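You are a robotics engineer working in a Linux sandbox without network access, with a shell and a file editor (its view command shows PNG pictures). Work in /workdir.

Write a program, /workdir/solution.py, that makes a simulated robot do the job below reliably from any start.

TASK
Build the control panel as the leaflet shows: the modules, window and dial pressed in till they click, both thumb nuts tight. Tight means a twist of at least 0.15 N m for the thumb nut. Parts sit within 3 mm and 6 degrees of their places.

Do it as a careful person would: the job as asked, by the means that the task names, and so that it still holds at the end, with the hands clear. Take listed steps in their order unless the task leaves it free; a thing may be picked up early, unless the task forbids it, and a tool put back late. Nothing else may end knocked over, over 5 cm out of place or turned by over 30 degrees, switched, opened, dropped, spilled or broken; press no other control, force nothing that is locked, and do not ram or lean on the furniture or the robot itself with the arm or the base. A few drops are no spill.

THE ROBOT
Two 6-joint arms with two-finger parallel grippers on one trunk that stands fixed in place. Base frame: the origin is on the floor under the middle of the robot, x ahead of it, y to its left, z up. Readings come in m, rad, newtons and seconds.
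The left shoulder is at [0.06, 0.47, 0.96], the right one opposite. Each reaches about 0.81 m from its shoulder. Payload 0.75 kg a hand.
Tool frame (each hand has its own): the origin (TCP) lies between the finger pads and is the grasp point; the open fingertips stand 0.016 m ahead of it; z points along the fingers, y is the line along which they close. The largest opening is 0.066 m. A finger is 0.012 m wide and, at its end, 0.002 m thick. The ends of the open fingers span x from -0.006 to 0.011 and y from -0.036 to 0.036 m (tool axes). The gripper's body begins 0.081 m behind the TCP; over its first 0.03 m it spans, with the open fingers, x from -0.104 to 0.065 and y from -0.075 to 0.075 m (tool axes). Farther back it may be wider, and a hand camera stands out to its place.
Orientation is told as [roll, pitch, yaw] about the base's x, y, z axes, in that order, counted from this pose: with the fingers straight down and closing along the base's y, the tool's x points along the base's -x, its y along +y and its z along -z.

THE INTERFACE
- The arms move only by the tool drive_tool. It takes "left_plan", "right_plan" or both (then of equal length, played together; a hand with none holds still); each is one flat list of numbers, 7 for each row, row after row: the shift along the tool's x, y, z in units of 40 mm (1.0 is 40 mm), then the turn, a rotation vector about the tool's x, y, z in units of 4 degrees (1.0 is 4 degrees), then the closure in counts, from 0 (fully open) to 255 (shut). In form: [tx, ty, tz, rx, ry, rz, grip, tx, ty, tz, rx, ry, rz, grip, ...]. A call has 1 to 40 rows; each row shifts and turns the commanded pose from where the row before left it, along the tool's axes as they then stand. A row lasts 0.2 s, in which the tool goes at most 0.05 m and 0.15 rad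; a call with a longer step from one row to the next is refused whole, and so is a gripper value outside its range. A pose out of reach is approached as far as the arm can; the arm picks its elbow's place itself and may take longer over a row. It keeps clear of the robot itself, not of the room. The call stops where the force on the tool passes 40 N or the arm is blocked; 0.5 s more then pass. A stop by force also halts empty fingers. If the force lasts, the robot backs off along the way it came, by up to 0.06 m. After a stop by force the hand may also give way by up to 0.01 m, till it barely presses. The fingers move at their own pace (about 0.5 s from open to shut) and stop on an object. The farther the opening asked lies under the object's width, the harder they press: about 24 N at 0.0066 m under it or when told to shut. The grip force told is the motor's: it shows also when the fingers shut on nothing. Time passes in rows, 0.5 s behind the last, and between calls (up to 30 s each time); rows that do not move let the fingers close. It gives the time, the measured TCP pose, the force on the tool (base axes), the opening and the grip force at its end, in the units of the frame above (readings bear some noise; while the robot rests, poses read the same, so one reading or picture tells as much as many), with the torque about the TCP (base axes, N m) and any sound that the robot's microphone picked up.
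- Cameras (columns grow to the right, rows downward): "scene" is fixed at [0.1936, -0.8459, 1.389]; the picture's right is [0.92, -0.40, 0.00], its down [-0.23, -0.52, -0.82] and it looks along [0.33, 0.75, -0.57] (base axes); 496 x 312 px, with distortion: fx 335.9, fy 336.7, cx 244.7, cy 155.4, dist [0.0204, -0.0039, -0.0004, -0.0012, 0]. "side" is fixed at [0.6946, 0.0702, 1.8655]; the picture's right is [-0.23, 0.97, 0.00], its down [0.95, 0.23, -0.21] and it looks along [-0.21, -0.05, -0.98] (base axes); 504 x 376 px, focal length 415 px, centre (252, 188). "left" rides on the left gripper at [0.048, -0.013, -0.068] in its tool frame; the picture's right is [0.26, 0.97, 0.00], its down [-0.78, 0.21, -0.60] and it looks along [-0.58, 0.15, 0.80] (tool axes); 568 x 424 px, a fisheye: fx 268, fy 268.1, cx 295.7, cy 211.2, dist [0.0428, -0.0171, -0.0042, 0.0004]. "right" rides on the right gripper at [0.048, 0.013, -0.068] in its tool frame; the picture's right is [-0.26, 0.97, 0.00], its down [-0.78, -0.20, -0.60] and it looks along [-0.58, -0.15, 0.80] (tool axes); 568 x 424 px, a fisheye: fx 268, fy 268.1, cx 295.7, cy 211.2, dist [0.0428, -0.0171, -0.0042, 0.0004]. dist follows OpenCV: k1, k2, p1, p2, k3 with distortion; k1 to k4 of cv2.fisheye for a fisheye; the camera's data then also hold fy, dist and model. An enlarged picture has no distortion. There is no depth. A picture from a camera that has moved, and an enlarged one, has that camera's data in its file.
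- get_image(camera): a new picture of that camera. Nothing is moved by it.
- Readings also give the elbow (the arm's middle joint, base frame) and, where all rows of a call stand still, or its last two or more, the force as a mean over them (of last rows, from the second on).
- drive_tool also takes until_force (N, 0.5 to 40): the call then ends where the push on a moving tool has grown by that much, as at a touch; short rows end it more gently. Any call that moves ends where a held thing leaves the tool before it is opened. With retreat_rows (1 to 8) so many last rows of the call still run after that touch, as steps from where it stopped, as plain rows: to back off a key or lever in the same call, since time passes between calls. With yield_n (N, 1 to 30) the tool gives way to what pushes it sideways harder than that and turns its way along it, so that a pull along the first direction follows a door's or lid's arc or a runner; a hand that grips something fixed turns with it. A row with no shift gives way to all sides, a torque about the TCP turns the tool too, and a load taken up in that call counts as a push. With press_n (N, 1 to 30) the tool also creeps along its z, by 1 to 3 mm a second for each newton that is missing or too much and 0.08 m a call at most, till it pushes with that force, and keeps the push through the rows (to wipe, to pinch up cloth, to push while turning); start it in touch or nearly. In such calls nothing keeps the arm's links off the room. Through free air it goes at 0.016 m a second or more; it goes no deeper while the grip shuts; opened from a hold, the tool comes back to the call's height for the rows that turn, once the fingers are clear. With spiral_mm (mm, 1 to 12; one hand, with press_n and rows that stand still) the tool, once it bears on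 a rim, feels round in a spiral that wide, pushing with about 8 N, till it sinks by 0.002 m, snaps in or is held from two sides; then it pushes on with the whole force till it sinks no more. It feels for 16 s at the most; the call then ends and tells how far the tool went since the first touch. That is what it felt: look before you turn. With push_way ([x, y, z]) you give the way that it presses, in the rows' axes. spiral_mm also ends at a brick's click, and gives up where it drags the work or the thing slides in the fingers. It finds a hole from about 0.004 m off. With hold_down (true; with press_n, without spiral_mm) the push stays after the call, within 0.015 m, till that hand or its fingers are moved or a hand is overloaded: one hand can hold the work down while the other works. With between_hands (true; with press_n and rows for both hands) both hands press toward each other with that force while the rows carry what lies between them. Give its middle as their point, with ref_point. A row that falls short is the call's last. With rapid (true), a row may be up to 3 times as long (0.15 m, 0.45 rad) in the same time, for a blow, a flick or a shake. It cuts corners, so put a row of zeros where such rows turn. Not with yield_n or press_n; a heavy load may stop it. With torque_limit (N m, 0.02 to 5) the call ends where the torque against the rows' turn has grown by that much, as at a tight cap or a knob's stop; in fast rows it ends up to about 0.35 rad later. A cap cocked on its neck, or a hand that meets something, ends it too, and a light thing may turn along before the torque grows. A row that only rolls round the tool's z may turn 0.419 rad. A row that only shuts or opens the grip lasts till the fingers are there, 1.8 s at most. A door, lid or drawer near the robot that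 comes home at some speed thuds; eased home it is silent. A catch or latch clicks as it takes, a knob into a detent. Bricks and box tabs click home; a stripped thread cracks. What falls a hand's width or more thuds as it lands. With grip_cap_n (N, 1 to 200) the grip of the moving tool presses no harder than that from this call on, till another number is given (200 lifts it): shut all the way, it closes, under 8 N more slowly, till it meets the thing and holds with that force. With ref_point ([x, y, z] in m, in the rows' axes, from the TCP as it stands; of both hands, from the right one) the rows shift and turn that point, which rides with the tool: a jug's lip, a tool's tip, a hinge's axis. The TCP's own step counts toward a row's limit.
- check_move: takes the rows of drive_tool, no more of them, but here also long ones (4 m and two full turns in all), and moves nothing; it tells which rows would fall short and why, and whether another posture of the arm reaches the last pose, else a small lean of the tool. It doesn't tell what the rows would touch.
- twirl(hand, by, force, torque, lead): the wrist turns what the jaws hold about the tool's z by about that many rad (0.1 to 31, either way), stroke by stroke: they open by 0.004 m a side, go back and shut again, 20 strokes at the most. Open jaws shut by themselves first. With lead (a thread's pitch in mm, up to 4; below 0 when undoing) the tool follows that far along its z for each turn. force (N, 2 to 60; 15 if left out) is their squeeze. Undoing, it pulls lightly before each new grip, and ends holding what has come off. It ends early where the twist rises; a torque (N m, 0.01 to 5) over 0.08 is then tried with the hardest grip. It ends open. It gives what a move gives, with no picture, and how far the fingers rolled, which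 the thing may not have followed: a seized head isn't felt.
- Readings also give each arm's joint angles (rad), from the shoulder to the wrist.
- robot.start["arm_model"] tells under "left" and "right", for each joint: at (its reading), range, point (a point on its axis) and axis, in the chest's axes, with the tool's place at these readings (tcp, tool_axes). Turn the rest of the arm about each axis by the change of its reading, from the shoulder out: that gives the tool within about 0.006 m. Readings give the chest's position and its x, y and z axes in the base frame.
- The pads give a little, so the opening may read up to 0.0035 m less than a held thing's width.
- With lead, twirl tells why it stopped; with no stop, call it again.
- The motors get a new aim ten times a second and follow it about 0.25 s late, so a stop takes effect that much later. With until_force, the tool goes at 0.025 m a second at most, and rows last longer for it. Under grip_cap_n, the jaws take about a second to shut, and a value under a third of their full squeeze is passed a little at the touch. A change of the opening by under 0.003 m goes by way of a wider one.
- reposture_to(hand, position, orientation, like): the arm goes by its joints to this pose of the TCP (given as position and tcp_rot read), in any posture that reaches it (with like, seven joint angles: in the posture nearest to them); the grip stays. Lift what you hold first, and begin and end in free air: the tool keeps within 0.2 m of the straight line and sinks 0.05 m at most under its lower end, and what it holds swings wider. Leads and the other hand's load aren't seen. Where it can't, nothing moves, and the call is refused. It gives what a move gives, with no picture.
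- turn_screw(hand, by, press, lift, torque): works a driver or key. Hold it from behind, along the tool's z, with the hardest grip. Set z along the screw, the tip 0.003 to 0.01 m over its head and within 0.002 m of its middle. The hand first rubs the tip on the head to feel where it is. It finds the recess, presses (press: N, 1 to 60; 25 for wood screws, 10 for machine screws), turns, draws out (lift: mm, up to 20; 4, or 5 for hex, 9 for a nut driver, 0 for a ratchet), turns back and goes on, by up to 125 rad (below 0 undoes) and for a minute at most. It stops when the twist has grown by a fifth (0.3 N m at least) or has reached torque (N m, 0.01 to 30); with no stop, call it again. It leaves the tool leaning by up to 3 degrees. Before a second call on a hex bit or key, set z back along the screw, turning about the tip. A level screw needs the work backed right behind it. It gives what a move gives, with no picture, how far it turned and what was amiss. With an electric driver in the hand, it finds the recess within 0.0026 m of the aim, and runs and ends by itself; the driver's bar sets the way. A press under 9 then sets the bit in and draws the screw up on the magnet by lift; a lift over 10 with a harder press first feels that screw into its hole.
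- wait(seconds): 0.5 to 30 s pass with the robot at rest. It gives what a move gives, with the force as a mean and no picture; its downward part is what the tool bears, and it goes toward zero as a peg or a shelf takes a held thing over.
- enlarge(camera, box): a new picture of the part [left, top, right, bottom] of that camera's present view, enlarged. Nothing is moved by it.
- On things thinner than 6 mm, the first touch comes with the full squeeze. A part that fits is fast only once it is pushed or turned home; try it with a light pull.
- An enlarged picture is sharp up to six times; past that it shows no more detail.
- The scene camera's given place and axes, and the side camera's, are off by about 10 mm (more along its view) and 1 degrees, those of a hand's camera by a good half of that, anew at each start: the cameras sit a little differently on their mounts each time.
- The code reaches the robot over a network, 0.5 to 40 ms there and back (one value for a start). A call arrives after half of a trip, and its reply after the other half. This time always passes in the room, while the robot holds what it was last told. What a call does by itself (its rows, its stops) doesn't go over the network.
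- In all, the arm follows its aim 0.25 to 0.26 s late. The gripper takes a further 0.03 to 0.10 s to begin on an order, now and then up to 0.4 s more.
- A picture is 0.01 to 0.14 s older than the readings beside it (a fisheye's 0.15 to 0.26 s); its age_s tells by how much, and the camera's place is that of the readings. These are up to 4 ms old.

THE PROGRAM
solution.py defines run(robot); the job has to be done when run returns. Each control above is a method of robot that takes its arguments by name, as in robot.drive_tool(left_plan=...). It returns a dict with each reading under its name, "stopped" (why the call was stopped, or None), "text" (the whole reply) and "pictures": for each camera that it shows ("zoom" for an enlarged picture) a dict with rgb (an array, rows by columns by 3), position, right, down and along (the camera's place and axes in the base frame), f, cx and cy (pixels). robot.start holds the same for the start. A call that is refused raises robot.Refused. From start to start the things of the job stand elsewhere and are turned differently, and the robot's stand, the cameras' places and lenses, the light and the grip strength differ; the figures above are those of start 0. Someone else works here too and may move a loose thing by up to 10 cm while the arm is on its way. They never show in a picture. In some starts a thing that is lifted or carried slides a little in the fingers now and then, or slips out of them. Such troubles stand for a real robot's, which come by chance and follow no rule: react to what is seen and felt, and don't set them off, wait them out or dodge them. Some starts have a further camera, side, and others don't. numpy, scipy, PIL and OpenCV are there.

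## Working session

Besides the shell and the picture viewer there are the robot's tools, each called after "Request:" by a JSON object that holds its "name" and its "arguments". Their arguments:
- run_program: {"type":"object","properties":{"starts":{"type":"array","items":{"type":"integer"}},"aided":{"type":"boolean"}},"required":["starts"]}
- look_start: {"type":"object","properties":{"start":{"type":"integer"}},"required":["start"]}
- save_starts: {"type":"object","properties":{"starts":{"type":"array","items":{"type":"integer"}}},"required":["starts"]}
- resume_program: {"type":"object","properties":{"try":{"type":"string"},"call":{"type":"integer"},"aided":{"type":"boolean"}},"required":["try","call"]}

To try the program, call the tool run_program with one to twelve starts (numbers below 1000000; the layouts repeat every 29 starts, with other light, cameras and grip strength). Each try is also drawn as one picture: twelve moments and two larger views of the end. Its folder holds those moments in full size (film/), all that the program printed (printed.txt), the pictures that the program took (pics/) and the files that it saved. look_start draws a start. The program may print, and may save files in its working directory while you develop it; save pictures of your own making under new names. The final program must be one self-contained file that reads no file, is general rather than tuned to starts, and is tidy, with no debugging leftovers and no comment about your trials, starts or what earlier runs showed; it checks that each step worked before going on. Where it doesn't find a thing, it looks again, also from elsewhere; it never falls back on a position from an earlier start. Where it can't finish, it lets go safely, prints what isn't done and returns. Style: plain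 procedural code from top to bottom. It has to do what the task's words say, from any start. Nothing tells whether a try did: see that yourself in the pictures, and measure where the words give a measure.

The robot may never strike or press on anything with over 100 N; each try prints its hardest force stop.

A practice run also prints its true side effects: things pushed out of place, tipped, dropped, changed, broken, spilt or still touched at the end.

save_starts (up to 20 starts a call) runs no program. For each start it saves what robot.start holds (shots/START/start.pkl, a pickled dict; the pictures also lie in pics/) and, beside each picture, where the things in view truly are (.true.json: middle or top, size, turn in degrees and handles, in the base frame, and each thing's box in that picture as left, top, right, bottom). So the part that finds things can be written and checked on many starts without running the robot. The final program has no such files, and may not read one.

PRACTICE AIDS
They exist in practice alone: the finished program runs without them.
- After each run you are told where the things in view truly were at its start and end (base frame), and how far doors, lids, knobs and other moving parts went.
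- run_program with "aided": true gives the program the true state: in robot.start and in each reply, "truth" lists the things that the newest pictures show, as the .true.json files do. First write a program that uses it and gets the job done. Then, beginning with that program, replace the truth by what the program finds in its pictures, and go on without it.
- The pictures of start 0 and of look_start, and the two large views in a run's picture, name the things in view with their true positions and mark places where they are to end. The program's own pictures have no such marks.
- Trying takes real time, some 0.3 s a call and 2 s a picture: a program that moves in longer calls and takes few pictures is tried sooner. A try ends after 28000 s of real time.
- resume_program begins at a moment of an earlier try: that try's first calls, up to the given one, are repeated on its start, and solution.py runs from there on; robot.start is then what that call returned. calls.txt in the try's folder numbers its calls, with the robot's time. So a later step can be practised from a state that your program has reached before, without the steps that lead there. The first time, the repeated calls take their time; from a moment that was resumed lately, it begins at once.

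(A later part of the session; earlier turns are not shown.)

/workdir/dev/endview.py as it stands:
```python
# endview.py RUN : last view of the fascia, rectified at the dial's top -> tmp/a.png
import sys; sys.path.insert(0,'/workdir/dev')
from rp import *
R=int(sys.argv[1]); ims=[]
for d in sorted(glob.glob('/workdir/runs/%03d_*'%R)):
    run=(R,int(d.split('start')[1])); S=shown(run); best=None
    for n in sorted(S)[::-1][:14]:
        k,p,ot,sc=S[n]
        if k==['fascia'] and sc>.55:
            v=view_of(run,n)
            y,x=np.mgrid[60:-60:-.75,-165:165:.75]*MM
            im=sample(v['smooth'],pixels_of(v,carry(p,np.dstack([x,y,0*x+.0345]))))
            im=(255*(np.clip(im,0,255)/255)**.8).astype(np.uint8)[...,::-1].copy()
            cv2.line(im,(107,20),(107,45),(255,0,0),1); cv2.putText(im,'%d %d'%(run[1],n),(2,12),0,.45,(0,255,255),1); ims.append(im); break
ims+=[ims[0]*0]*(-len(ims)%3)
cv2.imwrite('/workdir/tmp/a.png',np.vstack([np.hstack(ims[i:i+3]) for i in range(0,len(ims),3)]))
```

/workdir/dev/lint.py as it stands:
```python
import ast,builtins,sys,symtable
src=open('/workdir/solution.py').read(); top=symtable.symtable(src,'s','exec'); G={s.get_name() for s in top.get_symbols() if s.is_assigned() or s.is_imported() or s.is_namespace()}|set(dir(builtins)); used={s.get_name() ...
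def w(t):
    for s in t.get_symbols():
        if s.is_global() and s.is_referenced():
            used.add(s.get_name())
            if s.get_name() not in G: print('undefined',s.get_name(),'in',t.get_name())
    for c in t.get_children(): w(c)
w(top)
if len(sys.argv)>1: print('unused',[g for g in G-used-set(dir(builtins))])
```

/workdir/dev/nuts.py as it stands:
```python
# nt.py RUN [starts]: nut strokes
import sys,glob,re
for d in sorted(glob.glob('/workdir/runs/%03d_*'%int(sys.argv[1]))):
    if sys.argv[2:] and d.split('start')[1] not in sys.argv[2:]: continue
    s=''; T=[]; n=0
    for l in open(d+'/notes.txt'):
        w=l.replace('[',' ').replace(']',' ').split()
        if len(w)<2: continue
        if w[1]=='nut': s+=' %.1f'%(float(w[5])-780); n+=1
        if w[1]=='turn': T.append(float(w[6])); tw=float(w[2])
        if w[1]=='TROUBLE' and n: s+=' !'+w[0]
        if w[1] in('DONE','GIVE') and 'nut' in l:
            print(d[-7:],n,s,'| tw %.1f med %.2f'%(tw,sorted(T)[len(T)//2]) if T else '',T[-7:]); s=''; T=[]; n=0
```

```bash
cd /workdir; python3 dev/nuts.py 38 | cut -c1-200; cat build.sh; cat dev/log.py; wc -l src/*
```

```text
tart145 7  8.1 7.3 6.3 5.3 4.4 3.9 2.6 | tw -1.8 med 0.15 [0.13, 0.2, 0.18, 0.31, 0.41, 0.43, 0.4]
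tart145 8  6.3 5.5 4.5 3.6 2.7 2.1 1.1 0.3 | tw 2.5 med 0.13 [0.2, 0.23, 0.14, 0.31, 0.28, 0.35, 0.38]
tart146 8  5.0 4.2 4.0 3.0 2.0 1.3 0.6 -0.3 | tw -0.6 med 0.11 [0.1, 0.12, 0.18, 0.29, 0.33, 0.38, 0.38]
tart146 8  4.1 3.7 2.3 1.8 0.5 0.0 -0.9 -2.0 | tw 2.5 med 0.11 [0.17, 0.18, 0.14, 0.09, 0.32, 0.42, 0.36]
tart147 8  8.2 7.8 6.9 6.1 5.3 5.0 3.7 3.0 | tw -0.9 med 0.18 [0.2, 0.2, 0.27, 0.29, 0.37, 0.37, 0.39]
tart147 8  8.5 7.3 6.4 5.6 4.5 3.8 3.0 2.2 | tw 2.5 med 0.16 [0.35, 0.33, 0.28, 0.03, 0.15, 0.4, 0.4]
tart149 7  6.4 5.5 4.6 3.7 3.0 2.2 1.4 | tw -2.6 med 0.15 [0.17, 0.16, 0.18, 0.28, 0.35, 0.43, 0.47]
tart149 8  6.0 5.0 4.0 3.4 2.5 1.4 0.8 -0.2 | tw 2.6 med 0.17 [0.31, 0.22, 0.16, 0.14, 0.22, 0.38, 0.41]
tart155 7  8.4 7.7 6.8 5.7 5.0 4.0 3.0 | tw -2.4 med 0.12 [0.14, 0.12, 0.16, 0.26, 0.31, 0.32, 0.32]
tart155 8  8.1 7.4 6.3 5.5 4.8 3.6 2.8 1.9 | tw 2.0 med 0.17 [0.32, 0.21, 0.24, 0.22, 0.18, 0.2, 0.37]
tart158 7  8.3 7.3 6.8 5.7 4.9 4.0 3.5 | tw -2.8 med 0.14 [0.12, 0.11, 0.15, 0.23, 0.45, 0.37, 0.34]
tart158 8  7.9 7.2 6.0 5.2 4.4 3.5 2.7 1.8 | tw 2.0 med 0.15 [0.18, 0.21, 0.2, 0.27, 0.34, 0.38, 0.37]
tart159 8  10.7 9.6 8.8 7.9 7.0 5.9 5.1 4.4 | tw 2.6 med 0.12 [0.34, 0.34, 0.24, 0.2, 0.22, 0.29, 0.29]
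tart159 8  10.4 9.4 8.3 7.5 6.6 5.8 5.0 4.3 | tw 1.6 med 0.14 [0.19, 0.26, 0.16, 0.18, 0.15, 0.26, 0.36]
tart161 7  8.8 7.9 7.0 6.0 5.4 4.8 3.6 | tw -2.7 med 0.13 [0.17, 0.11, 0.22, 0.27, 0.38, 0.39, 0.45]
tart161 8  8.8 7.8 7.1 6.0 5.2 4.2 3.4 2.6 | tw 2.5 med 0.11 [0.26, 0.25, 0.16, 0.12, 0.37, 0.38, 0.41]
tart162 7  6.2 5.0 4.3 3.6 2.3 1.8 0.6 | tw -2.6 med 0.12 [0.13, 0.16, 0.18, 0.28, 0.42, 0.47, 0.46]
tart162 7  5.7 4.3 3.4 2.3 1.7 0.8 -0.2 | tw -2.5 med 0.12 [0.15, 0.16, 0.19, 0.18, 0.29, 0.4, 0.39]
tart165 8  3.7 3.2 2.2 1.4 0.4 -0.3 -1.2 -2.0 | tw 2.6 med 0.11 [0.13, 0.15, 0.26, 0.1, 0.33, 0.36, 0.38]
tart165 7  3.7 2.9 2.0 1.1 0.3 -0.8 -1.5 | tw -2.4 med 0.16 [0.18, 0.21, 0.2, 0.24, 0.33, 0.34, 0.42]
tart166 7  8.3 7.5 6.6 5.6 4.9 4.1 3.1 | tw -2.5 med 0.14 [0.19, 0.14, 0.24, 0.31, 0.35, 0.37, 0.32]
tart166 8  7.7 7.0 6.2 5.4 4.7 3.3 2.6 1.8 | tw 2.3 med 0.12 [0.33, 0.19, 0.17, 0.1, 0.02, 0.16, 0.4]
tart170 8  6.9 6.0 5.1 4.4 3.5 2.6 1.6 0.8 | tw 2.1 med 0.10 [0.26, 0.28, 0.12, 0.03, 0.23, 0.33, 0.44]
tart170 8  7.6 6.8 6.0 4.8 4.2 3.2 2.5 1.3 | tw 2.6 med 0.12 [0.19, 0.32, 0.23, 0.07, 0.04, 0.42, 0.41]
cd /workdir; cat src/*.py dev/log.py > solution.py; echo "ONLY=${1:-range(19)}" >> solution.py; python3 -c "import solution"; python3 dev/lint.py


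import pickle, time, os
np.set_printoptions(precision=2,suppress=True,linewidth=200)
LOG=[]
class Log:
    def __init__(s,robot):
        s.r=robot; s.start=robot.start; s.Refused=robot.Refused; s.f=open('log.pkl','wb'); s.put('start',{},robot.start); s.last=robot.start; s.n=0; s.shown=0; LOG.append(s)
    def put(s,name,kw,r):
        q={k:(v if k!='pictures' else {c:{a:b for a,b in p.items() if a!='rgb'} for c,p in v.items()}) for k,v in r.items()}
        pickle.dump((name,kw,q,time.time()),s.f); s.f.flush()
    def __getattr__(s,name):
        def f(**kw):
            r=getattr(s.r,name)(**kw); s.put(name,kw,r); s.n+=1
            if 'left_position' in r:
                s.last=r
                x=[l for l in r['text'].split('\n') if l.strip() and not l.startswith(('left_','right_','time','chest','left joints','right joints','stops so far'))]
                if x and name not in('enlarge','get_image'): note('   TEXT',' | '.join(x)[:400])
            return r
        return f
U=np.repeat([MM,DEG],3)
def note(*a): print(LOG[0].n,*[('%.2f'%x if isinstance(x,(float,np.floating)) else ' '.join(str(np.round(x,1)).split()) if isinstance(x,np.ndarray) else x) for x in a],file=open('notes.txt','a'))
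def calls(bench):
    b=dict(bench,fixtures=None,arms=[dict(a,robot=None) for a in bench['arms']],things=[{k:v for k,v in t.items() if k not in KINDS[t['name']]} for t in bench['things']])
    pickle.dump(b,open('state%04d.pkl'%LOG[0].n,'wb'))
    return '%d t=%d cpu=%d'%(LOG[0].n,LOG[0].last['time'],time.process_time())
def show(view,model,pose,others,score):
    pickle.dump((LOG[0].n,[k for k in KINDS if KINDS[k]['model'] is model],pose,[([k for k in KINDS if KINDS[k]['model'] is m][0],p) for m,p in others],score),open('shown.pkl','ab'))
    im=(255*(np.clip(view['smooth'],0,255)/255)**.7).astype(np.uint8)[...,::-1].copy()
    for u in outline(view,model,pose,others,limit=900)['pixels']: cv2.circle(im,tuple(int(x) for x in np.round(u*16)),12,(255,0,255),-1,cv2.LINE_AA,4)
    cv2.putText(im,'%d %.2f'%(LOG[0].n,score),(4,28),0,1,(0,255,255),2); cv2.imwrite('v%04d.jpg'%LOG[0].n,im)
def truth(arm,name):
    if 'truth' not in arm['robot'].start: return
    T=arm['robot'].get_image(camera='side' if 'side' in arm['robot'].start['pictures'] else 'scene')['truth']
    H=[t for t in T if t['name']=='panel housing']; C=[t for t in T if t['name'].replace('push ','').replace(' module','')==name]
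    if H and C:
        H=H[0]; t=min(C,key=lambda t:np.linalg.norm(t['centre']-tool_pose(arm)[:3,3])); d=turn(-Z*H['yaw']*DEG)@(np.array(t['centre'])-H['centre'])
        note('   TRUE',name,d[:2]/MM,'foot',(t['foot_top_z'][0]-.749)/MM,'yaw',t['yaw']-H['yaw'],'tilt',t['tilt'],'housing',H['centre'][:2],H['yaw'])
def resume(robot,blob,n,aided):
    import base64
    b=pickle.loads(base64.b64decode(blob)); robot.n=n
    if aided: robot.start=dict(robot.start,truth=[],pictures={})
    for a in b['arms']: a['robot']=robot
    b['things']=[dict(KINDS[t['name']],**t) for t in b['things']]; K=b['station']
    F=b['fixtures']=ground(K,MAP_SPOTS).astype(np.float32); stamp(F,STATION,K); stamp(F,LEAFLET,K@LEAFLET_STAND); robot.last={'time':0}
    return b
    66 src/00_head.py
   134 src/10_shapes.py
   130 src/20_parts.py
   166 src/30_vision.py
   210 src/35_finding.py
   183 src/40_arms.py
   212 src/45_planning.py
   191 src/50_looking.py
   335 src/60_knowing.py
   396 src/70_handling.py
    89 src/75_nuts.py
   276 src/80_job.py
  2388 total
```

```bash
cd /workdir; grep -h -E "TROUBLE|UPEND" runs/038_*/notes.txt | cut -c1-200 | head -20; grep -E "TROUBLE|UPEND" -c runs/038_*/notes.txt; python3 dev/endview.py 38
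```

```text
382 UPEND coding plug
1659 TROUBLE the window doesn't go into its seat
480 TROUBLE there is no way to grip the relay
483 TROUBLE there is no way to grip the relay
486 TROUBLE there is no way to grip the relay
489 TROUBLE there is no way to grip the relay
231 TROUBLE stopped in row 6 (right hand): the held thing left the tool; the commanded pose is now the measured one
201 TROUBLE the display isn't where it was
266 TROUBLE the coding plug isn't where it was
357 TROUBLE the fingers missed the relay
369 TROUBLE the fingers missed the relay
381 TROUBLE the fingers missed the relay
393 TROUBLE the fingers missed the relay
runs/038_start145/notes.txt:1
runs/038_start146/notes.txt:1
runs/038_start147/notes.txt:0
runs/038_start149/notes.txt:0
runs/038_start155/notes.txt:0
runs/038_start158/notes.txt:4
runs/038_start159/notes.txt:1
runs/038_start161/notes.txt:0
runs/038_start162/notes.txt:0
runs/038_start165/notes.txt:0
runs/038_start166/notes.txt:1
runs/038_start170/notes.txt:5
```

View /workdir/tmp/a.png

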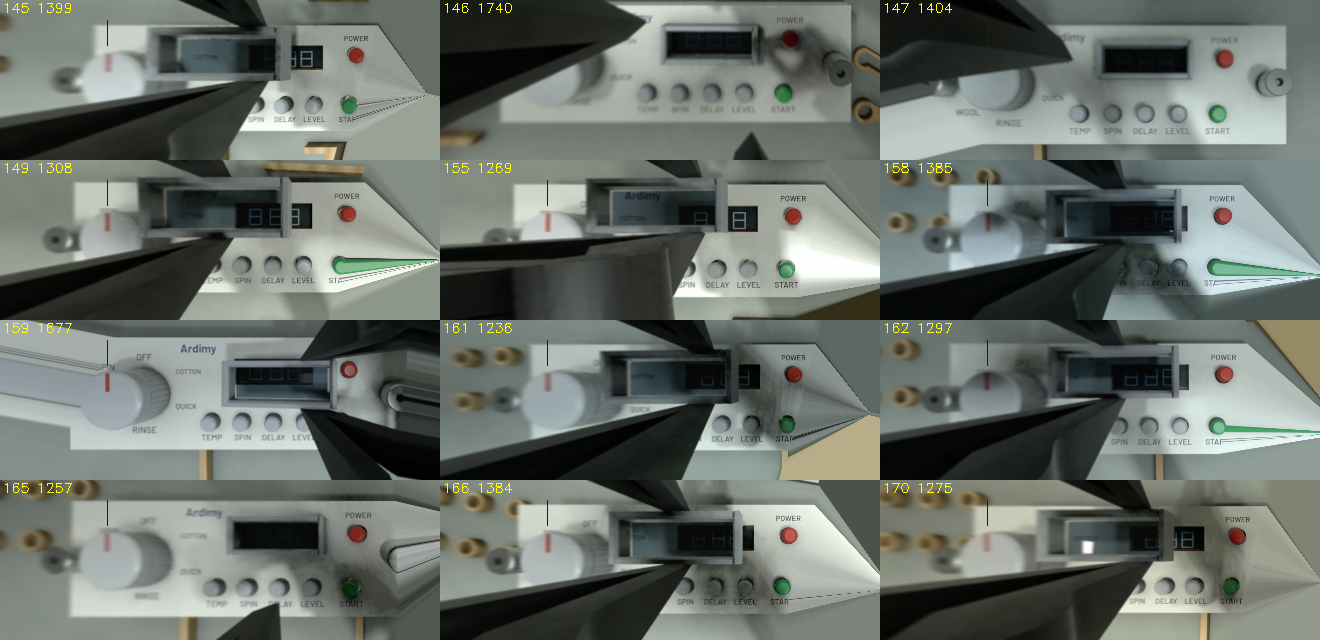

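```bash
cd /workdir; cat src/70_handling.py
```

```text
# ---------------------------------------------------------------- picking up and putting down

def smooth(share):
    share = np.clip(share, 0, 1)
    return share * share * (3 - 2 * share)


def approach(arm, pose, tolerance, lever=0, patience=6):
    """Goes over the pose, eases down to it, and corrects its aim till it is within the tolerance.

    That holds for points as far from the tool as the lever, too. Both are in mm.
    """
    if not arm["in step"]:
        get_in_step(arm)
    start = tool_pose(arm)
    way = difference(shifted(pose, 0.5 * MM * Z), start)
    times = np.linspace(0, 1, 4 + int(np.linalg.norm(way[:3]) / (5 * MM) + np.linalg.norm(way[3:]) / 0.06))[1:]
    shares = [np.where(np.arange(6) == 2, smooth((time - 0.1) / 0.9), smooth(time / 0.5)) for time in times]
    push(arm, [(nudged(start, share * way), np.zeros(3)) for share in shares])
    sinking, blocked = np.minimum(arm["lag"], play_of(arm, pose)[1]) - 0.002, 0
    for attempt in range(patience):
        miss, yaw = difference(pose, tool_pose(arm))[:3] / MM, difference(pose, tool_pose(arm))[5]
        note("  approach", miss, yaw / DEG, np.round(arm["lag"] * 1e3))
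        grace = 0.6 * attempt / patience
        if max(np.hypot(*miss[:2]), abs(yaw) * lever) < tolerance + grace and abs(miss[2]) < 1.3 + 2 * grace:
            return
        blocked += miss[2] < -3.5
        if blocked > 2:
            raise RuntimeError("something is in the way")
        if np.hypot(*miss[:2]) > 3.5 or miss[2] > 1.3 or pose[2, 2] > -0.7:
            move(arm, shifted(pose, 0.15 * miss * MM))
            # Shoulder and elbow take up their play again, to be ready to sink.
            drive(arm, [arm["angles"] + np.where([0, 1, 1, 0, 0, 0], np.maximum(sinking, arm["lag"]), arm["lag"])])
        else:
            steer(arm, np.clip(miss, -5, [5, 5, 0]) * MM, yaw)


def relax(arm, rest=0):
    """Leaves the tool where it is, each joint's command in the middle of its play."""
    drive(arm, [arm["angles"] + play_of(arm, tool_pose(arm)).mean(0)], rest)


def lift(arm, height, rest=0):
    pose = tool_pose(arm)
    move(arm, shifted(pose, 2 * MM * Z), shifted(pose, 0.3 * height * Z), shifted(pose, height * Z), pace=0.4, rest=rest)


def lift_off(arm):
    """Takes the load off the fingertips by the shoulder alone, so that they don't scrape."""
    lag = arm["lag"].copy()
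    lag[1] = play_of(arm, tool_pose(arm))[0, 1] - 0.008
    drive(arm, [arm["angles"] + lag])


def reach_for(bench, thing, choice):
    """Brings the open fingers to the thing, after a last look at it from just above."""
    arm = choice["arm"]
    set_gap(arm, max(choice["gap"], 0.025))
    travel(bench, arm, shifted(thing["pose"] @ choice["reach"], 0.035 * Z))
    if thing["seat"] is not None:
        seen = sight_panel(bench, look(arm, carry(thing["pose"] @ choice["reach"], PAD), 0.12))
    else:
        target = carry(thing["pose"] @ choice["reach"], PAD) if is_large(thing) else middle_of(thing)
        view, others = look(arm, target, min(thing["model"]["radius"], 0.1) + 0.02), neighbours(bench, thing, thing["pose"])
        score, pose = recognise(view, thing, [shifted(thing["pose"], z * MM * Z) for z in (0, -3, 3)], 9, others)
        note(" hover", score, difference(pose, thing["pose"]) / U)
        show(view, thing["model"], pose, others, score)
        seen = score > (0.68 if is_large(thing) else 0.5)
        thing["pose"] = pose if seen else thing["pose"]
    if not seen:
        raise RuntimeError(f"the {thing['name']} isn't where it was")
    set_gap(arm, choice["gap"])
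    approach(arm, thing["pose"] @ choice["reach"], 1.2)


def grasp(bench, thing, choice):
    arm = choice["arm"]
    reach_for(bench, thing, choice)
    set_gap(arm, 0)
    drive(arm, [], 3)
    note(" gap", arm["gap"] / MM, choice["width"] / MM)
    if not choice["width"] - 4 * MM < arm["gap"] < choice["width"] + 6 * MM:
        release(bench, arm, choice["gap"])
        raise RuntimeError(f"the fingers missed the {thing['name']}")


def release(bench, arm, gap):
    """Opens the fingers where they are, and lifts them clear."""
    hold, bench["hold"] = bench["hold"], None
    relax(arm)
    if hold:
        hold["thing"]["pose"] = tool_pose(arm) @ inverse(hold["grip"])
    set_gap(arm, gap)
    drive(arm, [], 3)
    lift(arm, 0.035)


def gauge(bench, thing):
    """Tells by the fingers' opening whether a block stands or lies."""
    side = BLOCKS.index(thing["name"])
    thing["pose"] = min((tipped(thing, thing["pose"], angle) for angle in (0, 90)), key=lambda pose: abs(pose[2, side]))
    target = dict(thing, pinches=thing["pinches"][side::2])
    choice = best_grip(bench, target, np.zeros((2, 1)), danger_zones(height_map(bench, [thing])))
    if choice["cost"] < 15:
        grasp(bench, thing, choice)
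        misses = np.abs(thing["model"]["size"] - choice["arm"]["gap"] - PADS_GIVE)
        release(bench, choice["arm"], choice["gap"])
        note(" gauge", misses / MM)
        if misses[2] < misses[side]:
            thing["pose"] = tipped(thing, thing["pose"], -90)


def check_hold(bench):
    """Measures how the thing lies in the fingers. It may slide and pivot between the pads, and seldom cants."""
    hold = bench["hold"]
    arm, thing = hold["arm"], hold["thing"]
    if arm["gap"] < hold["width"] - 4 * MM:
        raise RuntimeError(f"the {thing['name']} has slipped out of the fingers")
    pad = carry(tool_pose(arm), PAD)
    target = pad if is_large(thing) else carry(tool_pose(arm) @ inverse(hold["grip"]), thing["model"]["middle"])
    view = look(arm, target, min(thing["model"]["radius"], 0.1) + 0.012)
    tool, score, pose = tool_pose(arm), -1, None
    axes = np.kron(np.eye(2), tool[:3, :3])
    for enough, most_pitch, most_cant in ((0.72, 5, 0), (0.66, 50, 0), (0, 45, 30)):
        angles = sorted(np.mgrid[-most_cant:most_cant + 1:5, -most_pitch:most_pitch + 1:5, :1].reshape(3, -1).T * DEG,
                        key=np.linalg.norm)
        guesses = [tool @ pivoted(angle) @ inverse(hold["grip"]) for angle in angles]
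        doubt = spread(4, 8) if most_cant or is_large(thing) else spread([4, 1, 4], [0.7, 5, 0.7])
        result = recognise(view, thing, guesses, 4 + most_pitch / 10, (), axes @ doubt @ axes.T)
        note(" hold", result[0], difference(inverse(tool) @ result[1], inverse(hold["grip"])) / U)
        if result[0] > score + 0.07:
            score, pose = result
        if score > enough:
            break
    show(view, thing["model"], pose, (), score)
    if score < (0.6 if is_large(thing) else 0.42):
        raise RuntimeError(f"the {thing['name']} can't be made out between the fingers")
    thing["pose"], hold["grip"] = pose, inverse(pose) @ tool


def set_down(bench, pose):
    """Puts the held thing down at about that pose."""
    hold = bench["hold"]
    arm, tool = hold["arm"], pose @ hold["grip"]
    move(arm, shifted(tool, 8 * MM * Z), shifted(tool, 4 * MM * Z), shifted(tool, -MM * Z), pace=0.15, rest=1)
    for _ in range(3):
        before = tool_pose(arm)
        move(arm, shifted(before, -3 * MM * Z))
        if before[2, 3] - tool_pose(arm)[2, 3] < 1.2 * MM:
            break
    note(" set down", difference(tool_pose(arm), tool) / U)
    release(bench, arm, opening(hold["width"], 7))


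def let_go(bench):
    """Ends a try that went wrong: puts down what is held, and lifts the hands clear."""
    hold = bench["hold"]
    if hold:
        arm, thing = hold["arm"], hold["thing"]
        thing["pose"] = tool_pose(arm) @ inverse(hold["grip"])
        try:
            relax(arm, rest=2)
            if arm["gap"] > 3 * MM:
                pose = best_stopover(bench, hold)[1]
                travel(bench, arm, shifted(pose @ hold["grip"], 0.02 * Z))
                set_down(bench, pose)
            else:
                middle = middle_of(thing)
                thing["pose"] = resting(thing["model"], thing["pose"][:3, :3], middle, height_map(bench, [thing])[cells(middle)])
        except RuntimeError:
            release(bench, arm, opening(hold["width"], 5))
        bench["hold"] = None
    for arm in bench["arms"]:
        if tool_pose(arm)[2, 3] < bench["station"][2, 3] + 0.06:
            lift(arm, 0.04)


# ---------------------------------------------------------------- fitting parts to their seats

# How far above its seat a part first meets the socket or the peg that it goes into or over, in mm.
ENTRY = {"circuit board": 22, "selector switch": 4.7, "display": 4.7, "buzzer": 3.9, "coding plug": 4.7, "relay": 4.7,
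         "grey button": 9.9, "green button": 9.9, "red button": 9.9, "light ring": 24, "fascia": 15, "thumb nut": 12,
         "dial": 12, "window": 3}
ON_SHAFT = ("light ring", "dial")
# The parts that are let go so many mm above their seats, to slide down by themselves.
LET_GO = {"light ring": 19.5, "thumb nut": 6.5}
# Where a small part is tried on its seat after each look, in mm toward the shoulder and sideways.
TRIES = [[(0, 0), (1.7, 0), (-1.7, 0)], [(0, 0), (0.8, 1.7), (0.8, -1.7), (3.3, 0)],
         [(-1, 1.7), (-1, -1.7), (-3.3, 0), (2.6, 1.7), (2.6, -1.7)]]
CLICKING = ("selector switch", "display", "buzzer", "coding plug", "relay", "window", "dial")


def height_over(hold, goal):
    """How far the held thing is above the goal, in mm."""
    return ((tool_pose(hold["arm"]) @ inverse(hold["grip"]))[2, 3] - goal[2, 3]) / MM


def sink(bench, goal, tool, enough):
    """Lowers the part bit by bit to enough mm over the goal, wriggling it where it is held up. Gives the height reached."""
    hold = bench["hold"]
    arm, name = hold["arm"], hold["thing"]["name"]
    step, radius, load, patience = (3, 1.2, 1, 3) if is_large(hold["thing"]) else (1.2, 0, 0, 0) if name in ON_SHAFT else (1.8, 0.8, 1.1, 3)
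    height, held_up, stalls = height_over(hold, goal), 0, 0
    while height > enough and stalls <= patience and not has_clicked(bench):
        tool = frame(tool[:3, :3], np.where([height < ENTRY[name] - 2] * 2 + [True], tool_pose(arm)[:3, 3], tool[:3, 3]))
        if stalls:
            angles = np.linspace(0, 2 * np.pi, 4 + 2 * stalls)
            push(arm, [(shifted(tool, (radius * stalls * way - step * Z) * MM), stalls * (0.2 * way - load * Z))
                       for way in [*np.c_[np.cos(angles), np.sin(angles), 0 * angles], np.zeros(3)]], 1)
        else:
            miss = 0.8 * difference(tool, tool_pose(arm)) * (height > ENTRY[name] - 0.5)
            steer(arm, miss[:3] - step * MM * Z, miss[5])
        before, height = height, height_over(hold, goal)
        note("  down", stalls, difference(tool_pose(arm) @ inverse(hold["grip"]), goal)[:3] / MM - ENTRY[name] * Z)
        held_up = max(held_up + 0.8 * step - (before - height), 0)
        stalls = stalls + 1 if before - height < 0.6 and held_up > np.clip(height - ENTRY[name] + 1.5, 2, 4) else 0
    return height


def feel_in(bench, goal, tries):
    """Tries the part on its seat here and there, till it goes in."""
    hold = bench["hold"]
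    arm, name, large = hold["arm"], hold["thing"]["name"], is_large(hold["thing"])
    inward, enough = toward_shoulder(arm, goal[:3, 3]), LET_GO.get(name, 0.5)
    hover = ENTRY[name] + (4.5 if large else 2.8 if name in ON_SHAFT else 2.5)
    for k, (x, y) in enumerate(tries):
        tool = shifted(goal @ hold["grip"], (x * inward + y * np.cross(Z, inward) + hover * Z) * MM)
        if k:
            lift_off(arm)
            lift(arm, (max(hover - height_over(hold, goal), 3) + 3) * MM)
        elif name == "circuit board":
            approach(arm, shifted(tool, 16 * MM * Z), 1.2)
        approach(arm, tool, 0.7, 200 * large, 14 if name == "dial" else 6)
        if name == "dial":
            # It is let go just over the shaft, since any side force would lever the selector switch out.
            set_gap(arm, opening(hold["width"], 3))
            drive(arm, [], 2)
            return True
        height = sink(bench, goal, tool, enough)
        note(" try", name, x, y, "lean", int(np.arccos(-tool[2, 2]) / DEG), height - ENTRY[name], bench["sounds"])
        if height <= max(enough, 0.4 * ENTRY[name], 1.75) or has_clicked(bench):
            return True
    return False


def clicks_missing(bench):
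    """How many parts have yet to click: a part snaps as it goes home, and pops if it comes out again."""
    return max(0, len(bench["sounds"]) - 2 * bench["sounds"].count("snap"))


def has_clicked(bench):
    return "due" in bench["sounds"] and not clicks_missing(bench)


def tap(bench, thing):
    """Presses a part in its seat with the fingertips, ever harder till it is heard. They straddle the selector's shaft."""
    straddling = thing["model"] is SELECTOR
    ring = [ring for ring in things_named(bench, "light ring") if straddling and is_near(ring, middle_of(thing), 0.01)]
    top = (12 + 10 * len(ring)) * MM if straddling else thing["model"]["size"][2]
    target = dict(thing, pinches=[((0, 0, top / MM + 4), ANY_WAY, 9 * straddling, 0)], failed=[])
    choice = best_grip(bench, target, np.zeros((2, 1)), danger_zones(height_map(bench, [thing, *ring])))
    note(" tap", thing["name"], choice["cost"])
    if choice["cost"] >= 80:
        raise RuntimeError(f"there is no way to press the {thing['name']}")
    arm, reach = choice["arm"], choice["reach"]
    # The soft arm pushes outward as it pushes down, so its way slants inward.
    way = (0.35 * toward_shoulder(arm, middle_of(thing)) - Z) * MM
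    lowest = carry(reach, np.array([4 - np.clip(50 * reach[2, 0], -5, 5), 0, 15]) * MM)
    reach = shifted(reach, top * Z - lowest - 7 * way @ thing["pose"][:3, :3])
    heard = len(bench["sounds"])
    reach_for(bench, thing, dict(choice, reach=reach, gap=18 * MM * straddling))
    push(arm, [(shifted(tool_pose(arm), 1.5 * way), np.zeros(3))])
    step = np.linalg.solve(chain(arm, arm["angles"])[1], np.r_[way, 0, 0, 0])
    for size in [0.8] * 16 + [2] * 5:
        if len(bench["sounds"]) == heard:
            drive(arm, [arm["angles"] + arm["lag"] + size * step])
            note("  press", difference(tool_pose(arm), thing["pose"] @ reach)[:3] / MM - 7 * way / MM, np.round(arm["lag"] * 1e3))
    lift_off(arm)
    lift(arm, 0.035)


def goals_of(bench, thing, seat):
    """The poses in which the thing sits right on the seat."""
    return bench["things"][0]["pose"] @ seat @ thing["alike"]


def hover_over(thing, goal, grip, height=32):
    """The tool's pose so many mm over the seat's entry, drawn back till the camera sees the seat past the part."""
    tool = goal @ grip
    return shifted(tool, ((ENTRY[thing["name"]] + height) * Z - 0.4 * height * unit(tool[:3, 0] * [1, 1, 0])) * MM)


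def put_in_seat(bench, seat, which):
    """Brings the held part into its seat, and presses it home."""
    hold = bench["hold"]
    arm, thing = hold["arm"], hold["thing"]
    name = thing["name"]
    for attempt, tries in enumerate(TRIES[1:2] if is_large(thing) else TRIES):
        over = hover_over(thing, goals_of(bench, thing, seat)[which], hold["grip"])
        if attempt:
            lift(arm, 0.015)
            move(arm, over, rest=2)
        else:
            travel(bench, arm, over)
        check_hold(bench)
        if not is_large(thing) and not sight_panel(bench, look(arm, goals_of(bench, thing, seat)[0][:3, 3], 0.11)):
            raise RuntimeError("the panel isn't where it was")
        goal = goals_of(bench, thing, seat)[which]
        if feel_in(bench, goal, tries):
            break
        truth(arm, name)
    else:
        raise RuntimeError(f"the {name} doesn't go into its seat")
    release(bench, arm, opening(hold["width"], 3))
    if name in ON_SHAFT:
        thing["pose"] = goal
    truth(arm, name)


def bear_down(bench, thing, seat):
    """Grips a large part that is held up on the posts, and wriggles it down."""
    choice = best_grip(bench, thing, np.zeros((2, 1)), danger_zones(height_map(bench)))
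    note(" bear down", choice["cost"])
    if choice["cost"] < 80:
        grasp(bench, thing, choice)
        bench["hold"] = dict(choice, thing=thing, stops=[])
        try:
            sink(bench, levelled(bench, thing["pose"], seat), tool_pose(choice["arm"]), 0.5)
        finally:
            release(bench, choice["arm"], opening(choice["width"], 3))


def is_on_panel(bench, thing, margin=0.018):
    return (np.abs(carry(inverse(bench["things"][0]["pose"]), middle_of(thing))) < HOUSING["size"] / 2 + margin)[:2].all()


def plan_grip(bench, thing, goals):
    thing["origin"] = thing["pose"]
    choice, stops = plan_route(bench, thing, goals)
    if choice["cost"] >= 80:
        raise RuntimeError(f"there is no way to grip the {thing['name']}")
    reach = thing["pose"] @ choice["reach"]
    note(" plan", choice["arm"]["name"], choice["cost"], "lean", np.arccos(min(1, -reach[2, 2])) / DEG, "width", choice["width"] / MM, "stretch", stretch(choice["arm"], reach) / MM)
    return dict(choice, thing=thing, stops=stops)


def pick_up(bench, hold):
    """Grips and lifts the thing. The grip counts as failed till the thing has been put down well."""
    thing = hold["thing"]
    thing["failed"].append((thing["pose"] @ hold["reach"])[:3, :3])
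    grasp(bench, thing, hold)
    thing["handled"], bench["hold"] = True, hold
    lift(hold["arm"], 0.03, 2)
    check_hold(bench)


def put_down(bench, pose):
    hold = bench["hold"]
    travel(bench, hold["arm"], shifted(pose @ hold["grip"], 0.02 * Z))
    check_hold(bench)
    set_down(bench, pose)
    hold["thing"]["failed"].pop()


def put_aside(bench, thing):
    """Takes the thing to a free place on the mat."""
    hold = plan_grip(bench, thing, thing["pose"][None])
    pick_up(bench, hold)
    put_down(bench, best_stopover(bench, hold)[1])


def carry_toward_seat(bench, thing, seat):
    """Takes the part into its seat, or to the next stopover on the way."""
    on_mat = thing["pose"][2, 2] > 0.98 and abs(thing["pose"][2, 3] - bench["station"][2, 3]) < 2.5 * MM
    if thing["name"] in BLOCKS and (thing["handled"] or not on_mat):
        gauge(bench, thing)
    hold = plan_grip(bench, thing, goals_of(bench, thing, seat))
    arm, goal = hold["arm"], goals_of(bench, thing, seat)[0]
    hides_panel = is_large(thing) and is_on_panel(bench, thing)
    if is_large(thing) and not hides_panel and strain(arm, goal @ hold["grip"]) < 15:
        set_gap(arm, FULL_GAP)
        travel(bench, arm, hover_over(thing, goal, hold["grip"], 110))
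        if not sight_panel(bench, look(arm, goal[:3, 3], 0.2)):
            find_panel(bench)
    pick_up(bench, hold)
    zones = danger_zones(height_map(bench, [thing]))
    (cost,), (which,) = seating_costs(arm, thing, goals_of(bench, thing, seat), hold["grip"][None], [hold["width"]], zones)
    detour, pose = best_stopover(bench, hold)
    note(" seat cost", cost, "detour", detour)
    if cost < detour + 1.5 and not hides_panel:
        put_in_seat(bench, seat, which)
        thing["failed"].pop()
    else:
        put_down(bench, pose)
```

```bash
cd /workdir; cat src/75_nuts.py src/80_job.py
```

```text
# ---------------------------------------------------------------- the thumb nuts

STROKE = 2.75
PITCH = MM / (2 * np.pi)
UPRIGHT_SPAN = 0.565
TIGHT = 0.18
# A nut runs free for at least so many long turns of the wrist. From there on they are short.
FREE_RUN = 42


def on_axis(arm, axis, twist, spot):
    """The tool's pose with a spot of its own at that point of the nut's axis, and as upright as the reach allows."""
    outward = (axis - arm["shoulder"]) * [1, 1, 0]
    lean = np.cross(-Z, unit(outward)) * max(0, np.linalg.norm(outward) - UPRIGHT_SPAN - 3 * MM) / TOOL_LENGTH
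    pose = posed(arm, axis, lean, twist)
    return shifted(pose, axis - carry(pose, spot))


def grip_nut(bench, arm, nut):
    """Looks where the nut is now, and shuts the fingers high on its knurl. Gives the point of its axis between them."""
    view = look(arm, middle_of(nut), 0.035)
    score, pose = recognise(view, nut, [frame(None, nut["pose"][:3, 3] + z * MM * Z) for z in (0, -3, 3)], 9)
    note(" nut", score, pose[:3, 3] / MM, (pose[2, 3] - bench["things"][0]["pose"][2, 3]) / MM - 33)
    show(view, NUT, pose, (), score)
    if score < 0.5:
        raise RuntimeError("the thumb nut can't be made out on its stud")
    place_panel(bench, shifted(bench["things"][0]["pose"], (pose[:3, 3] - nut["pose"][:3, 3]) * [1, 1, 0]))
    nut["pose"] = shifted(pose, max(0, bench["things"][0]["pose"][2, 3] + 33 * MM - pose[2, 3]) * Z)
    axis = middle_of(nut) + 4 * MM * Z
    approach(arm, on_axis(arm, axis, STROKE, PAD - MM * X), 0.8)
    set_gap(arm, 0)
    drive(arm, [], 3)
    if abs(arm["gap"] - 21 * MM) > 3 * MM:
        raise RuntimeError("the fingers missed the thumb nut")
    return axis


def twists_in(torques):
    """What the later torques have beyond the wrist's friction, which the free run shows."""
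    return np.array(torques[FREE_RUN:]) - np.median(torques[:FREE_RUN] or 0)


def is_tight(torques):
    return sum(twists_in(torques) > TIGHT) >= 3


def turn_nut(arm, axis, torques):
    """One stroke of the wrist, pressing down so that the panel stays put. It ends early if the fingers slide off.

    Adds the torques that it reads, and gives the twist that it ends at.
    """
    spot = carry(inverse(tool_pose(arm)), axis) * X + PAD * Z
    start, twist, gripping = carry(tool_pose(arm), spot), STROKE, True
    while gripping and twist > -STROKE and not is_tight(torques):
        short = 0.07 if sum(twists_in(torques)[-12:] > 0.09) > 1 else 0.2
        steps, press = ([0.265, 0.53, 0.795], 4) if len(torques) < FREE_RUN else ([short], 6)
        twists = np.maximum(twist - np.array(steps), -STROKE)
        reply = push(arm, [(on_axis(arm, start + PITCH * (twist - STROKE) * Z, twist, spot), -press * Z) for twist in twists],
                     rapid=True)
        twist, drift = twists[-1], (carry(tool_pose(arm), spot) - axis) / MM
        gripping = drift[2] > -5.5 and np.hypot(*drift[:2]) < 7
        torques.append(-arm["read"][:3, 2] @ reply[arm["name"] + "_torque"] * gripping)
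        note("  turn", twist, drift, -arm["read"][:3, 2] @ reply[arm["name"] + "_torque"], arm["gap"] / MM, len(torques))
    return twist


def screw_down(bench, nut):
    """Runs the nut down its stud stroke by stroke, till the wrist feels that it is tight."""
    arm = min(bench["arms"], key=lambda arm: np.linalg.norm(middle_of(nut) - arm["shoulder"]))
    gap, torques = opening(22 * MM, 7), nut.setdefault("torques", [])
    set_gap(arm, gap)
    travel(bench, arm, on_axis(arm, middle_of(nut) + 0.025 * Z, STROKE, PAD))
    try:
        for _ in range(16):
            axis = grip_nut(bench, arm, nut)
            twist = turn_nut(arm, axis, torques)
            if is_tight(torques):
                return
            relax(arm)
            set_gap(arm, gap)
            drive(arm, [], 2)
            get_in_step(arm)
            twists = np.linspace(twist, STROKE, 3 + int((STROKE - twist) / 0.38))
            push(arm, [(on_axis(arm, axis + 5 * MM * Z, twist, PAD), np.zeros(3)) for twist in twists], 2, rapid=True)
        raise RuntimeError("the thumb nut doesn't get tight")
    finally:
        release(bench, arm, gap)


# ---------------------------------------------------------------- sliding the panel into reach

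def dragged(pose, stud, shifts):
    """The panel's poses on the way, as one stud is drawn along by each of the shifts and the far end trails it."""
    lever, ways = pose[:3, :3] @ stud, np.linspace(0, shifts, 20, axis=1)
    off = np.arctan2(np.cross(lever, shifts)[:, 2], shifts @ lever)[:, None]
    yaws = off - 2 * np.arctan(np.tan(off / 2) * np.exp(-np.linalg.norm(ways, axis=2) / 0.31))
    turns = Rotation.from_rotvec(yaws.reshape(-1, 1) * Z).as_matrix().reshape(*yaws.shape, 3, 3)
    poses = np.tile(pose, (*yaws.shape, 1, 1))
    poses[..., :3, :3] = turns @ pose[:3, :3]
    poses[..., :3, 3] += lever + ways - turns @ lever
    return poses


def loose_parts(bench):
    """The small parts that have been found and aren't fitted yet."""
    return [thing for thing in bench["things"] if thing["seat"] is None and thing["pose"] is not None and not is_large(thing)]


def nut_on(bench, stud):
    spot = carry(bench["things"][0]["pose"], stud + 42 * MM * Z)
    return next((nut for nut in things_named(bench, "thumb nut") if is_near(nut, spot, 0.012)), None)


def best_slide(bench, stud, places, leeway):
    """The slide by this stud that brings the places best into reach: its gain, its poses, and the parts in its way."""
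    pose, station = bench["things"][0]["pose"], bench["station"]
    x, y = np.mgrid[-0.252:0.253:0.009, -0.15:0.031:0.005].reshape(2, -1)
    shifts = np.vstack([np.zeros(3), np.c_[x, y, 0 * x] @ station[:3, :3].T])
    paths = dragged(pose, stud, shifts)
    parts = loose_parts(bench)
    middles = (np.reshape([middle_of(part) for part in parts], (-1, 3)) - paths[..., None, :3, 3]) @ paths[..., :3, :3]
    gaps = np.linalg.norm(np.maximum(np.abs(middles[..., :2]) - HOUSING["size"][:2] / 2, 0), axis=-1).min(1)
    in_way = gaps < np.minimum(gaps[0] - MM, [part["model"]["radius"] + 0.01 for part in parts])
    spots = np.vstack([stud, np.array(places) * MM]) @ paths[:, -1, :3, :3].transpose(0, 2, 1) + paths[:, -1, None, :3, 3]
    spans = np.array([np.linalg.norm((spots - arm["shoulder"])[..., :2], axis=2) for arm in bench["arms"]])
    handle = np.maximum(spans[:, :1, 0], spans[:, :, 0]).min(0)
    costs = ((np.maximum(spans.min(0)[:, 1:] - UPRIGHT_SPAN, 0) / leeway) ** 2).mean(1)
    costs += (paths[:, -1, :3, 0] @ station[:3, 1] / 0.3) ** 4 + np.linalg.norm(shifts, axis=1) / 0.2 + 0.4 * in_way.sum(1)
    costs[1:] += (np.maximum(handle[1:] - 0.66, 0) / 0.03) ** 4
    heights = height_map(bench, [thing for thing in bench["things"] if thing["seat"] is not None or not is_large(thing)])
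    room = cv2.distanceTransform((np.abs(heights - station[2, 3]) < MM).astype(np.uint8), cv2.DIST_L2, 3) * CELL
    border = rim(HOUSING["solids"][0]["section"], 4 * MM)[0]
    for i in np.argsort(costs):
        margins = room[cells(border @ paths[i, :, :3, :3].transpose(0, 2, 1) + paths[i, :, None, :3, 3])]
        if (margins >= np.minimum(margins[0] - MM, 6 * MM)).all():
            return {"gain": costs[0] - costs[i], "stud": stud, "path": paths[i],
                    "in way": [part for part, blocking in zip(parts, in_way[i]) if blocking]}


def slide_panel(bench, stud, end):
    """Grips the stud, or the nut that sits loose on it, and slides the panel along by it."""
    housing, nut = bench["things"][0], nut_on(bench, stud)
    shift = (carry(end, stud) - carry(housing["pose"], stud)) * [1, 1, 0]
    housing["pinches"] = [(stud / MM + 45 * Z, ANY_WAY, 22, 0) if nut else (stud / MM + 40 * Z, ANY_WAY, 6, 0)]
    onward = np.array([strain(arm, shifted(housing["pose"], shift) @ grips_of(housing)[0]) for arm in bench["arms"]])
    choice = best_grip(bench, housing, onward, danger_zones(height_map(bench, [housing, nut])))
    if choice["cost"] >= 80:
        raise RuntimeError("the stud is out of reach")
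    arm = choice["arm"]
    note(" slide panel", arm["name"], choice["cost"], stud[0], shift / MM, difference(end, housing["pose"]) / U)
    grasp(bench, housing, choice)
    start = tool_pose(arm)
    riders = [(part, inverse(housing["pose"]) @ part["pose"]) for part in loose_parts(bench) if is_on_panel(bench, part, 0)]
    try:
        move(arm, shifted(start, shift), pace=0.15)
        for force in (1.5, 3, 4.5, 6):
            miss = (shift - difference(tool_pose(arm), start)[:3]) * [1, 1, 0]
            if np.linalg.norm(miss) > 3 * MM:
                push(arm, [(shifted(start, shift), force * unit(miss))], 2)
    finally:
        shift = difference(tool_pose(arm), start)[:3] * [1, 1, 0]
        place_panel(bench, dragged(housing["pose"], stud, shift[None])[0, -1])
        for part, place in riders:
            part["pose"] = housing["pose"] @ place
        release(bench, arm, choice["gap"])
    find_panel(bench)
    note(" slid panel", shift / MM, difference(end, housing["pose"]) / U)


def bring_into_reach(bench, places, leeway):
    """Slides the panel till these places on it are handy, after clearing its way."""
    studs = [np.array([x, y, 0]) * MM for x, y in POST_SPOTS]
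    studs = [stud for stud in studs if not nut_on(bench, stud) or nut_on(bench, stud)["seat"] is None]
    unfitted = [thing for thing in bench["things"] if thing["seat"] is None and thing["name"] != "thumb nut"]
    if not studs or any(thing["pose"] is not None and is_on_panel(bench, thing) and is_large(thing) for thing in unfitted):
        return
    for _ in range(5):
        slide = max((best_slide(bench, stud, places, leeway) for stud in studs), key=lambda slide: slide["gain"])
        if slide["gain"] < 0.15:
            break
        bench["lane"] = slide["path"]
        for part in slide["in way"]:
            find(bench, part)
            put_aside(bench, part)
        if not slide["in way"]:
            slide_panel(bench, slide["stud"], slide["path"][-1])
    bench["lane"] = []


# ---------------------------------------------------------------- the job

def is_seated(bench, thing, seat):
    """Whether the part, which has just been looked at, is in its seat; a nut may still be up its stud."""
    if np.linalg.norm(difference(thing["pose"], bench["things"][0]["pose"] @ seat)[:3]) > 0.03:
        return False
    if is_large(thing):
        off = inverse(levelled(bench, bench["things"][0]["pose"], seat)) @ thing["pose"]
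        note(" seated?", difference(off, np.eye(4)) / U)
        return abs(yaw_of(off)) < 10 * DEG and np.abs(carry(off, thing["model"]["corners"][::2])[:, 2]).max() < 6 * MM
    view = look(nearest_arm(bench, middle_of(thing)), middle_of(thing), 0.14)
    if not sight_panel(bench, view):
        find_panel(bench)
    goal = min(goals_of(bench, thing, seat), key=lambda goal: np.linalg.norm(difference(thing["pose"], goal)[3:]))
    if thing["name"] == "thumb nut":
        goal = shifted(goal, np.clip(thing["pose"][2, 3] - goal[2, 3], 0, 6 * MM) * Z)
    sight, miss = unit(middle_of(thing) - view["pose"][:3, 3]), middle_of(thing) - carry(goal, thing["model"]["middle"])
    angles = np.abs(difference(thing["pose"], goal)[3:]) / DEG
    note(" seated?", miss / MM, angles)
    return (np.linalg.norm(miss - 0.55 * (miss @ sight) * sight) < 3 * MM
            and np.hypot(*angles[:2]) < (12 if thing["name"] == "dial" else 8) and (angles[2] < 4.5 or len(thing["alike"]) >= 24))


def press_home(bench, thing):
    """Presses the part while a click is missing, and again as long as that makes a sound."""
    for _ in range(3):
        heard = len(bench["sounds"])
        if thing["name"] in CLICKING and clicks_missing(bench):
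            tap(bench, thing)
        if len(bench["sounds"]) == heard:
            break


def mend_pops(bench, spot):
    """If a fitted part has been heard to pop out, presses the ones that lie open, the nearest to the spot first."""
    covered = panel_top(bench)["model"] is FASCIA
    fitted = [thing for thing in bench["things"] if thing["seat"] is not None and (thing["model"] is SELECTOR or not covered)]
    for thing in sorted(fitted, key=lambda thing: np.linalg.norm(middle_of(thing) - spot)) * 2:
        try:
            press_home(bench, thing)
        except RuntimeError as trouble:
            recover(bench, trouble)


def upend(thing):
    """Takes the other end for the top of a block that sits in its socket but won't click."""
    if not thing["upended"]:
        height = thing["model"]["size"][2] / MM
        thing["pinches"] = thing["pinches"] + [((x, y, height - z), *rest) for (x, y, z), *rest in thing["pinches"]]
    thing["upended"], thing["pose"] = True, tipped(thing, thing["pose"], 180)
    note("UPEND", thing["name"])


def has_snapped(bench, name):
    """Whether the part's click has been heard. Once the dial has clicked it stays, whatever is heard after."""
    return has_clicked(bench) or name == "dial" and bench["sounds"][1:2] == ["snap"]


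def is_done(bench, thing, seat):
    """Looks for the part, and if it is in its seat, makes it fast. Tells whether that has come about."""
    name, sounds = thing["name"], bench["sounds"]
    find(bench, thing)
    if name == "dial" and "pop" in sounds:
        # The selector switch can't be pressed home through the dial.
        sounds.remove("due")
        try:
            if clicks_missing(bench) and is_on_panel(bench, thing):
                put_aside(bench, thing)
            mend_pops(bench, middle_of(thing))
            sounds.clear()
        finally:
            sounds.insert(0, "due")
        find(bench, thing)
    if is_large(thing) and is_near(thing, carry(bench["things"][0]["pose"], seat[:3, 3]), 0.035):
        if not is_seated(bench, thing, seat):
            bear_down(bench, thing, seat)
            find(bench, thing)
    if not is_seated(bench, thing, seat):
        return False
    if name == "thumb nut":
        screw_down(bench, thing)
    press_home(bench, thing)
    if name not in CLICKING or "snap" in sounds:
        return True
    if name in BLOCKS:
        upend(thing)
    return False


def recover(bench, trouble):
    """Frees the hands after a mishap. If the panel is amiss, seeks it, and puts its top back down if that has come up."""
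    note("TROUBLE", str(trouble)[:150])
    with suppress(RuntimeError):
        let_go(bench)
        try:
            if "panel" in str(trouble):
                find_panel(bench)
        except RuntimeError:
            top, last = panel_top(bench), bench["things"][0]["pose"]
            find(bench, top)
            top["pose"] = max(top["pose"] @ top["alike"], key=lambda pose: pose[:3, 0] @ last[:3, 0])
            place_panel(bench, top["pose"] @ inverse(top["seat"]))
            if top["model"] is not HOUSING and not is_seated(bench, top, top["seat"]):
                bear_down(bench, top, top["seat"])


def fit_part(bench, steps):
    """Does the first of these steps of the leaflet, looking and trying again till it is done."""
    name, place = steps[0]
    later = [place for name, place in steps if name != "thumb nut"]
    seat = frame(None, np.array(place) * MM)
    spot = carry(bench["things"][0]["pose"], seat[:3, 3])
    loose = [thing for thing in things_named(bench, name) if thing["seat"] is None]
    thing = min(loose, key=lambda t: 9 if t["pose"] is None else np.linalg.norm(middle_of(t) - spot))
    bench["sounds"][:] = ["due"] * (name in CLICKING)
    for attempt in range(20):
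        try:
            note("STEP", 19 - len(steps), name, attempt, "call", calls(bench))
            if name == "thumb nut":
                bring_into_reach(bench, [place, *later], [0.008] + [1 if steps[1][0] == name else 0.05] * len(later))
            elif not has_snapped(bench, name) and (name == "selector switch" or attempt > 2 and name != "circuit board"):
                bring_into_reach(bench, later, [0.06 / np.clip(attempt - 2, 1, 4)] + [0.06] * len(later[1:]))
            if has_snapped(bench, name) or is_done(bench, thing, seat):
                break
            carry_toward_seat(bench, thing, seat)
        except (RuntimeError, ValueError) as trouble:
            recover(bench, trouble)
    else:
        raise LookupError(f"the {name} can't be fitted")
    thing["seat"] = seat
    place_panel(bench, panel_top(bench)["pose"] @ inverse(panel_top(bench)["seat"]))
    if name not in ("dial", "window"):
        mend_pops(bench, spot)
    if clicks_missing(bench):
        raise LookupError("a fitted part has come loose and won't click again")
    note("DONE", name, bench["sounds"])


def get_ready(arms):
    """Calibrates the arms and looks over the bench, more than once if need be. Gives what is known of the bench."""
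    for tries_left in (2, 1, 0):
        try:
            bench = take_stock(arms, calibrate_arms(arms))
            find_front(bench)
            return bench
        except RuntimeError as trouble:
            note("TROUBLE", trouble)
            if not tries_left:
                raise


def run(robot):
    robot = Log(robot)
    arms = [make_arm(robot, name) for name in ("right", "left")]
    mishaps = (LookupError, RuntimeError, ValueError, robot.Refused)
    bench, steps = None, STEPS
    try:
        bench = get_ready(arms)
        # The nut on the robot's left comes first, since there is more room to slide the panel to the right.
        studs = iter(sorted(POST_SPOTS, key=lambda spot: -spot[0] * bench["things"][0]["pose"][1, 0]))
        steps = [(name, (*next(studs), place[2]) if name == "thumb nut" else place) for name, place in STEPS]
        while steps:
            fit_part(bench, steps)
            steps.pop(0)
        print("The control panel is built.")
    except mishaps as trouble:
        note("GIVE UP", __import__("traceback").format_exc())
        print(f"Stopped: {trouble}. Not done: {', '.join(name for name, _ in steps)}.")
        if bench:
            with suppress(*mishaps):
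                let_go(bench)
    for arm in arms:
        with suppress(*mishaps):
            park(arm)
```

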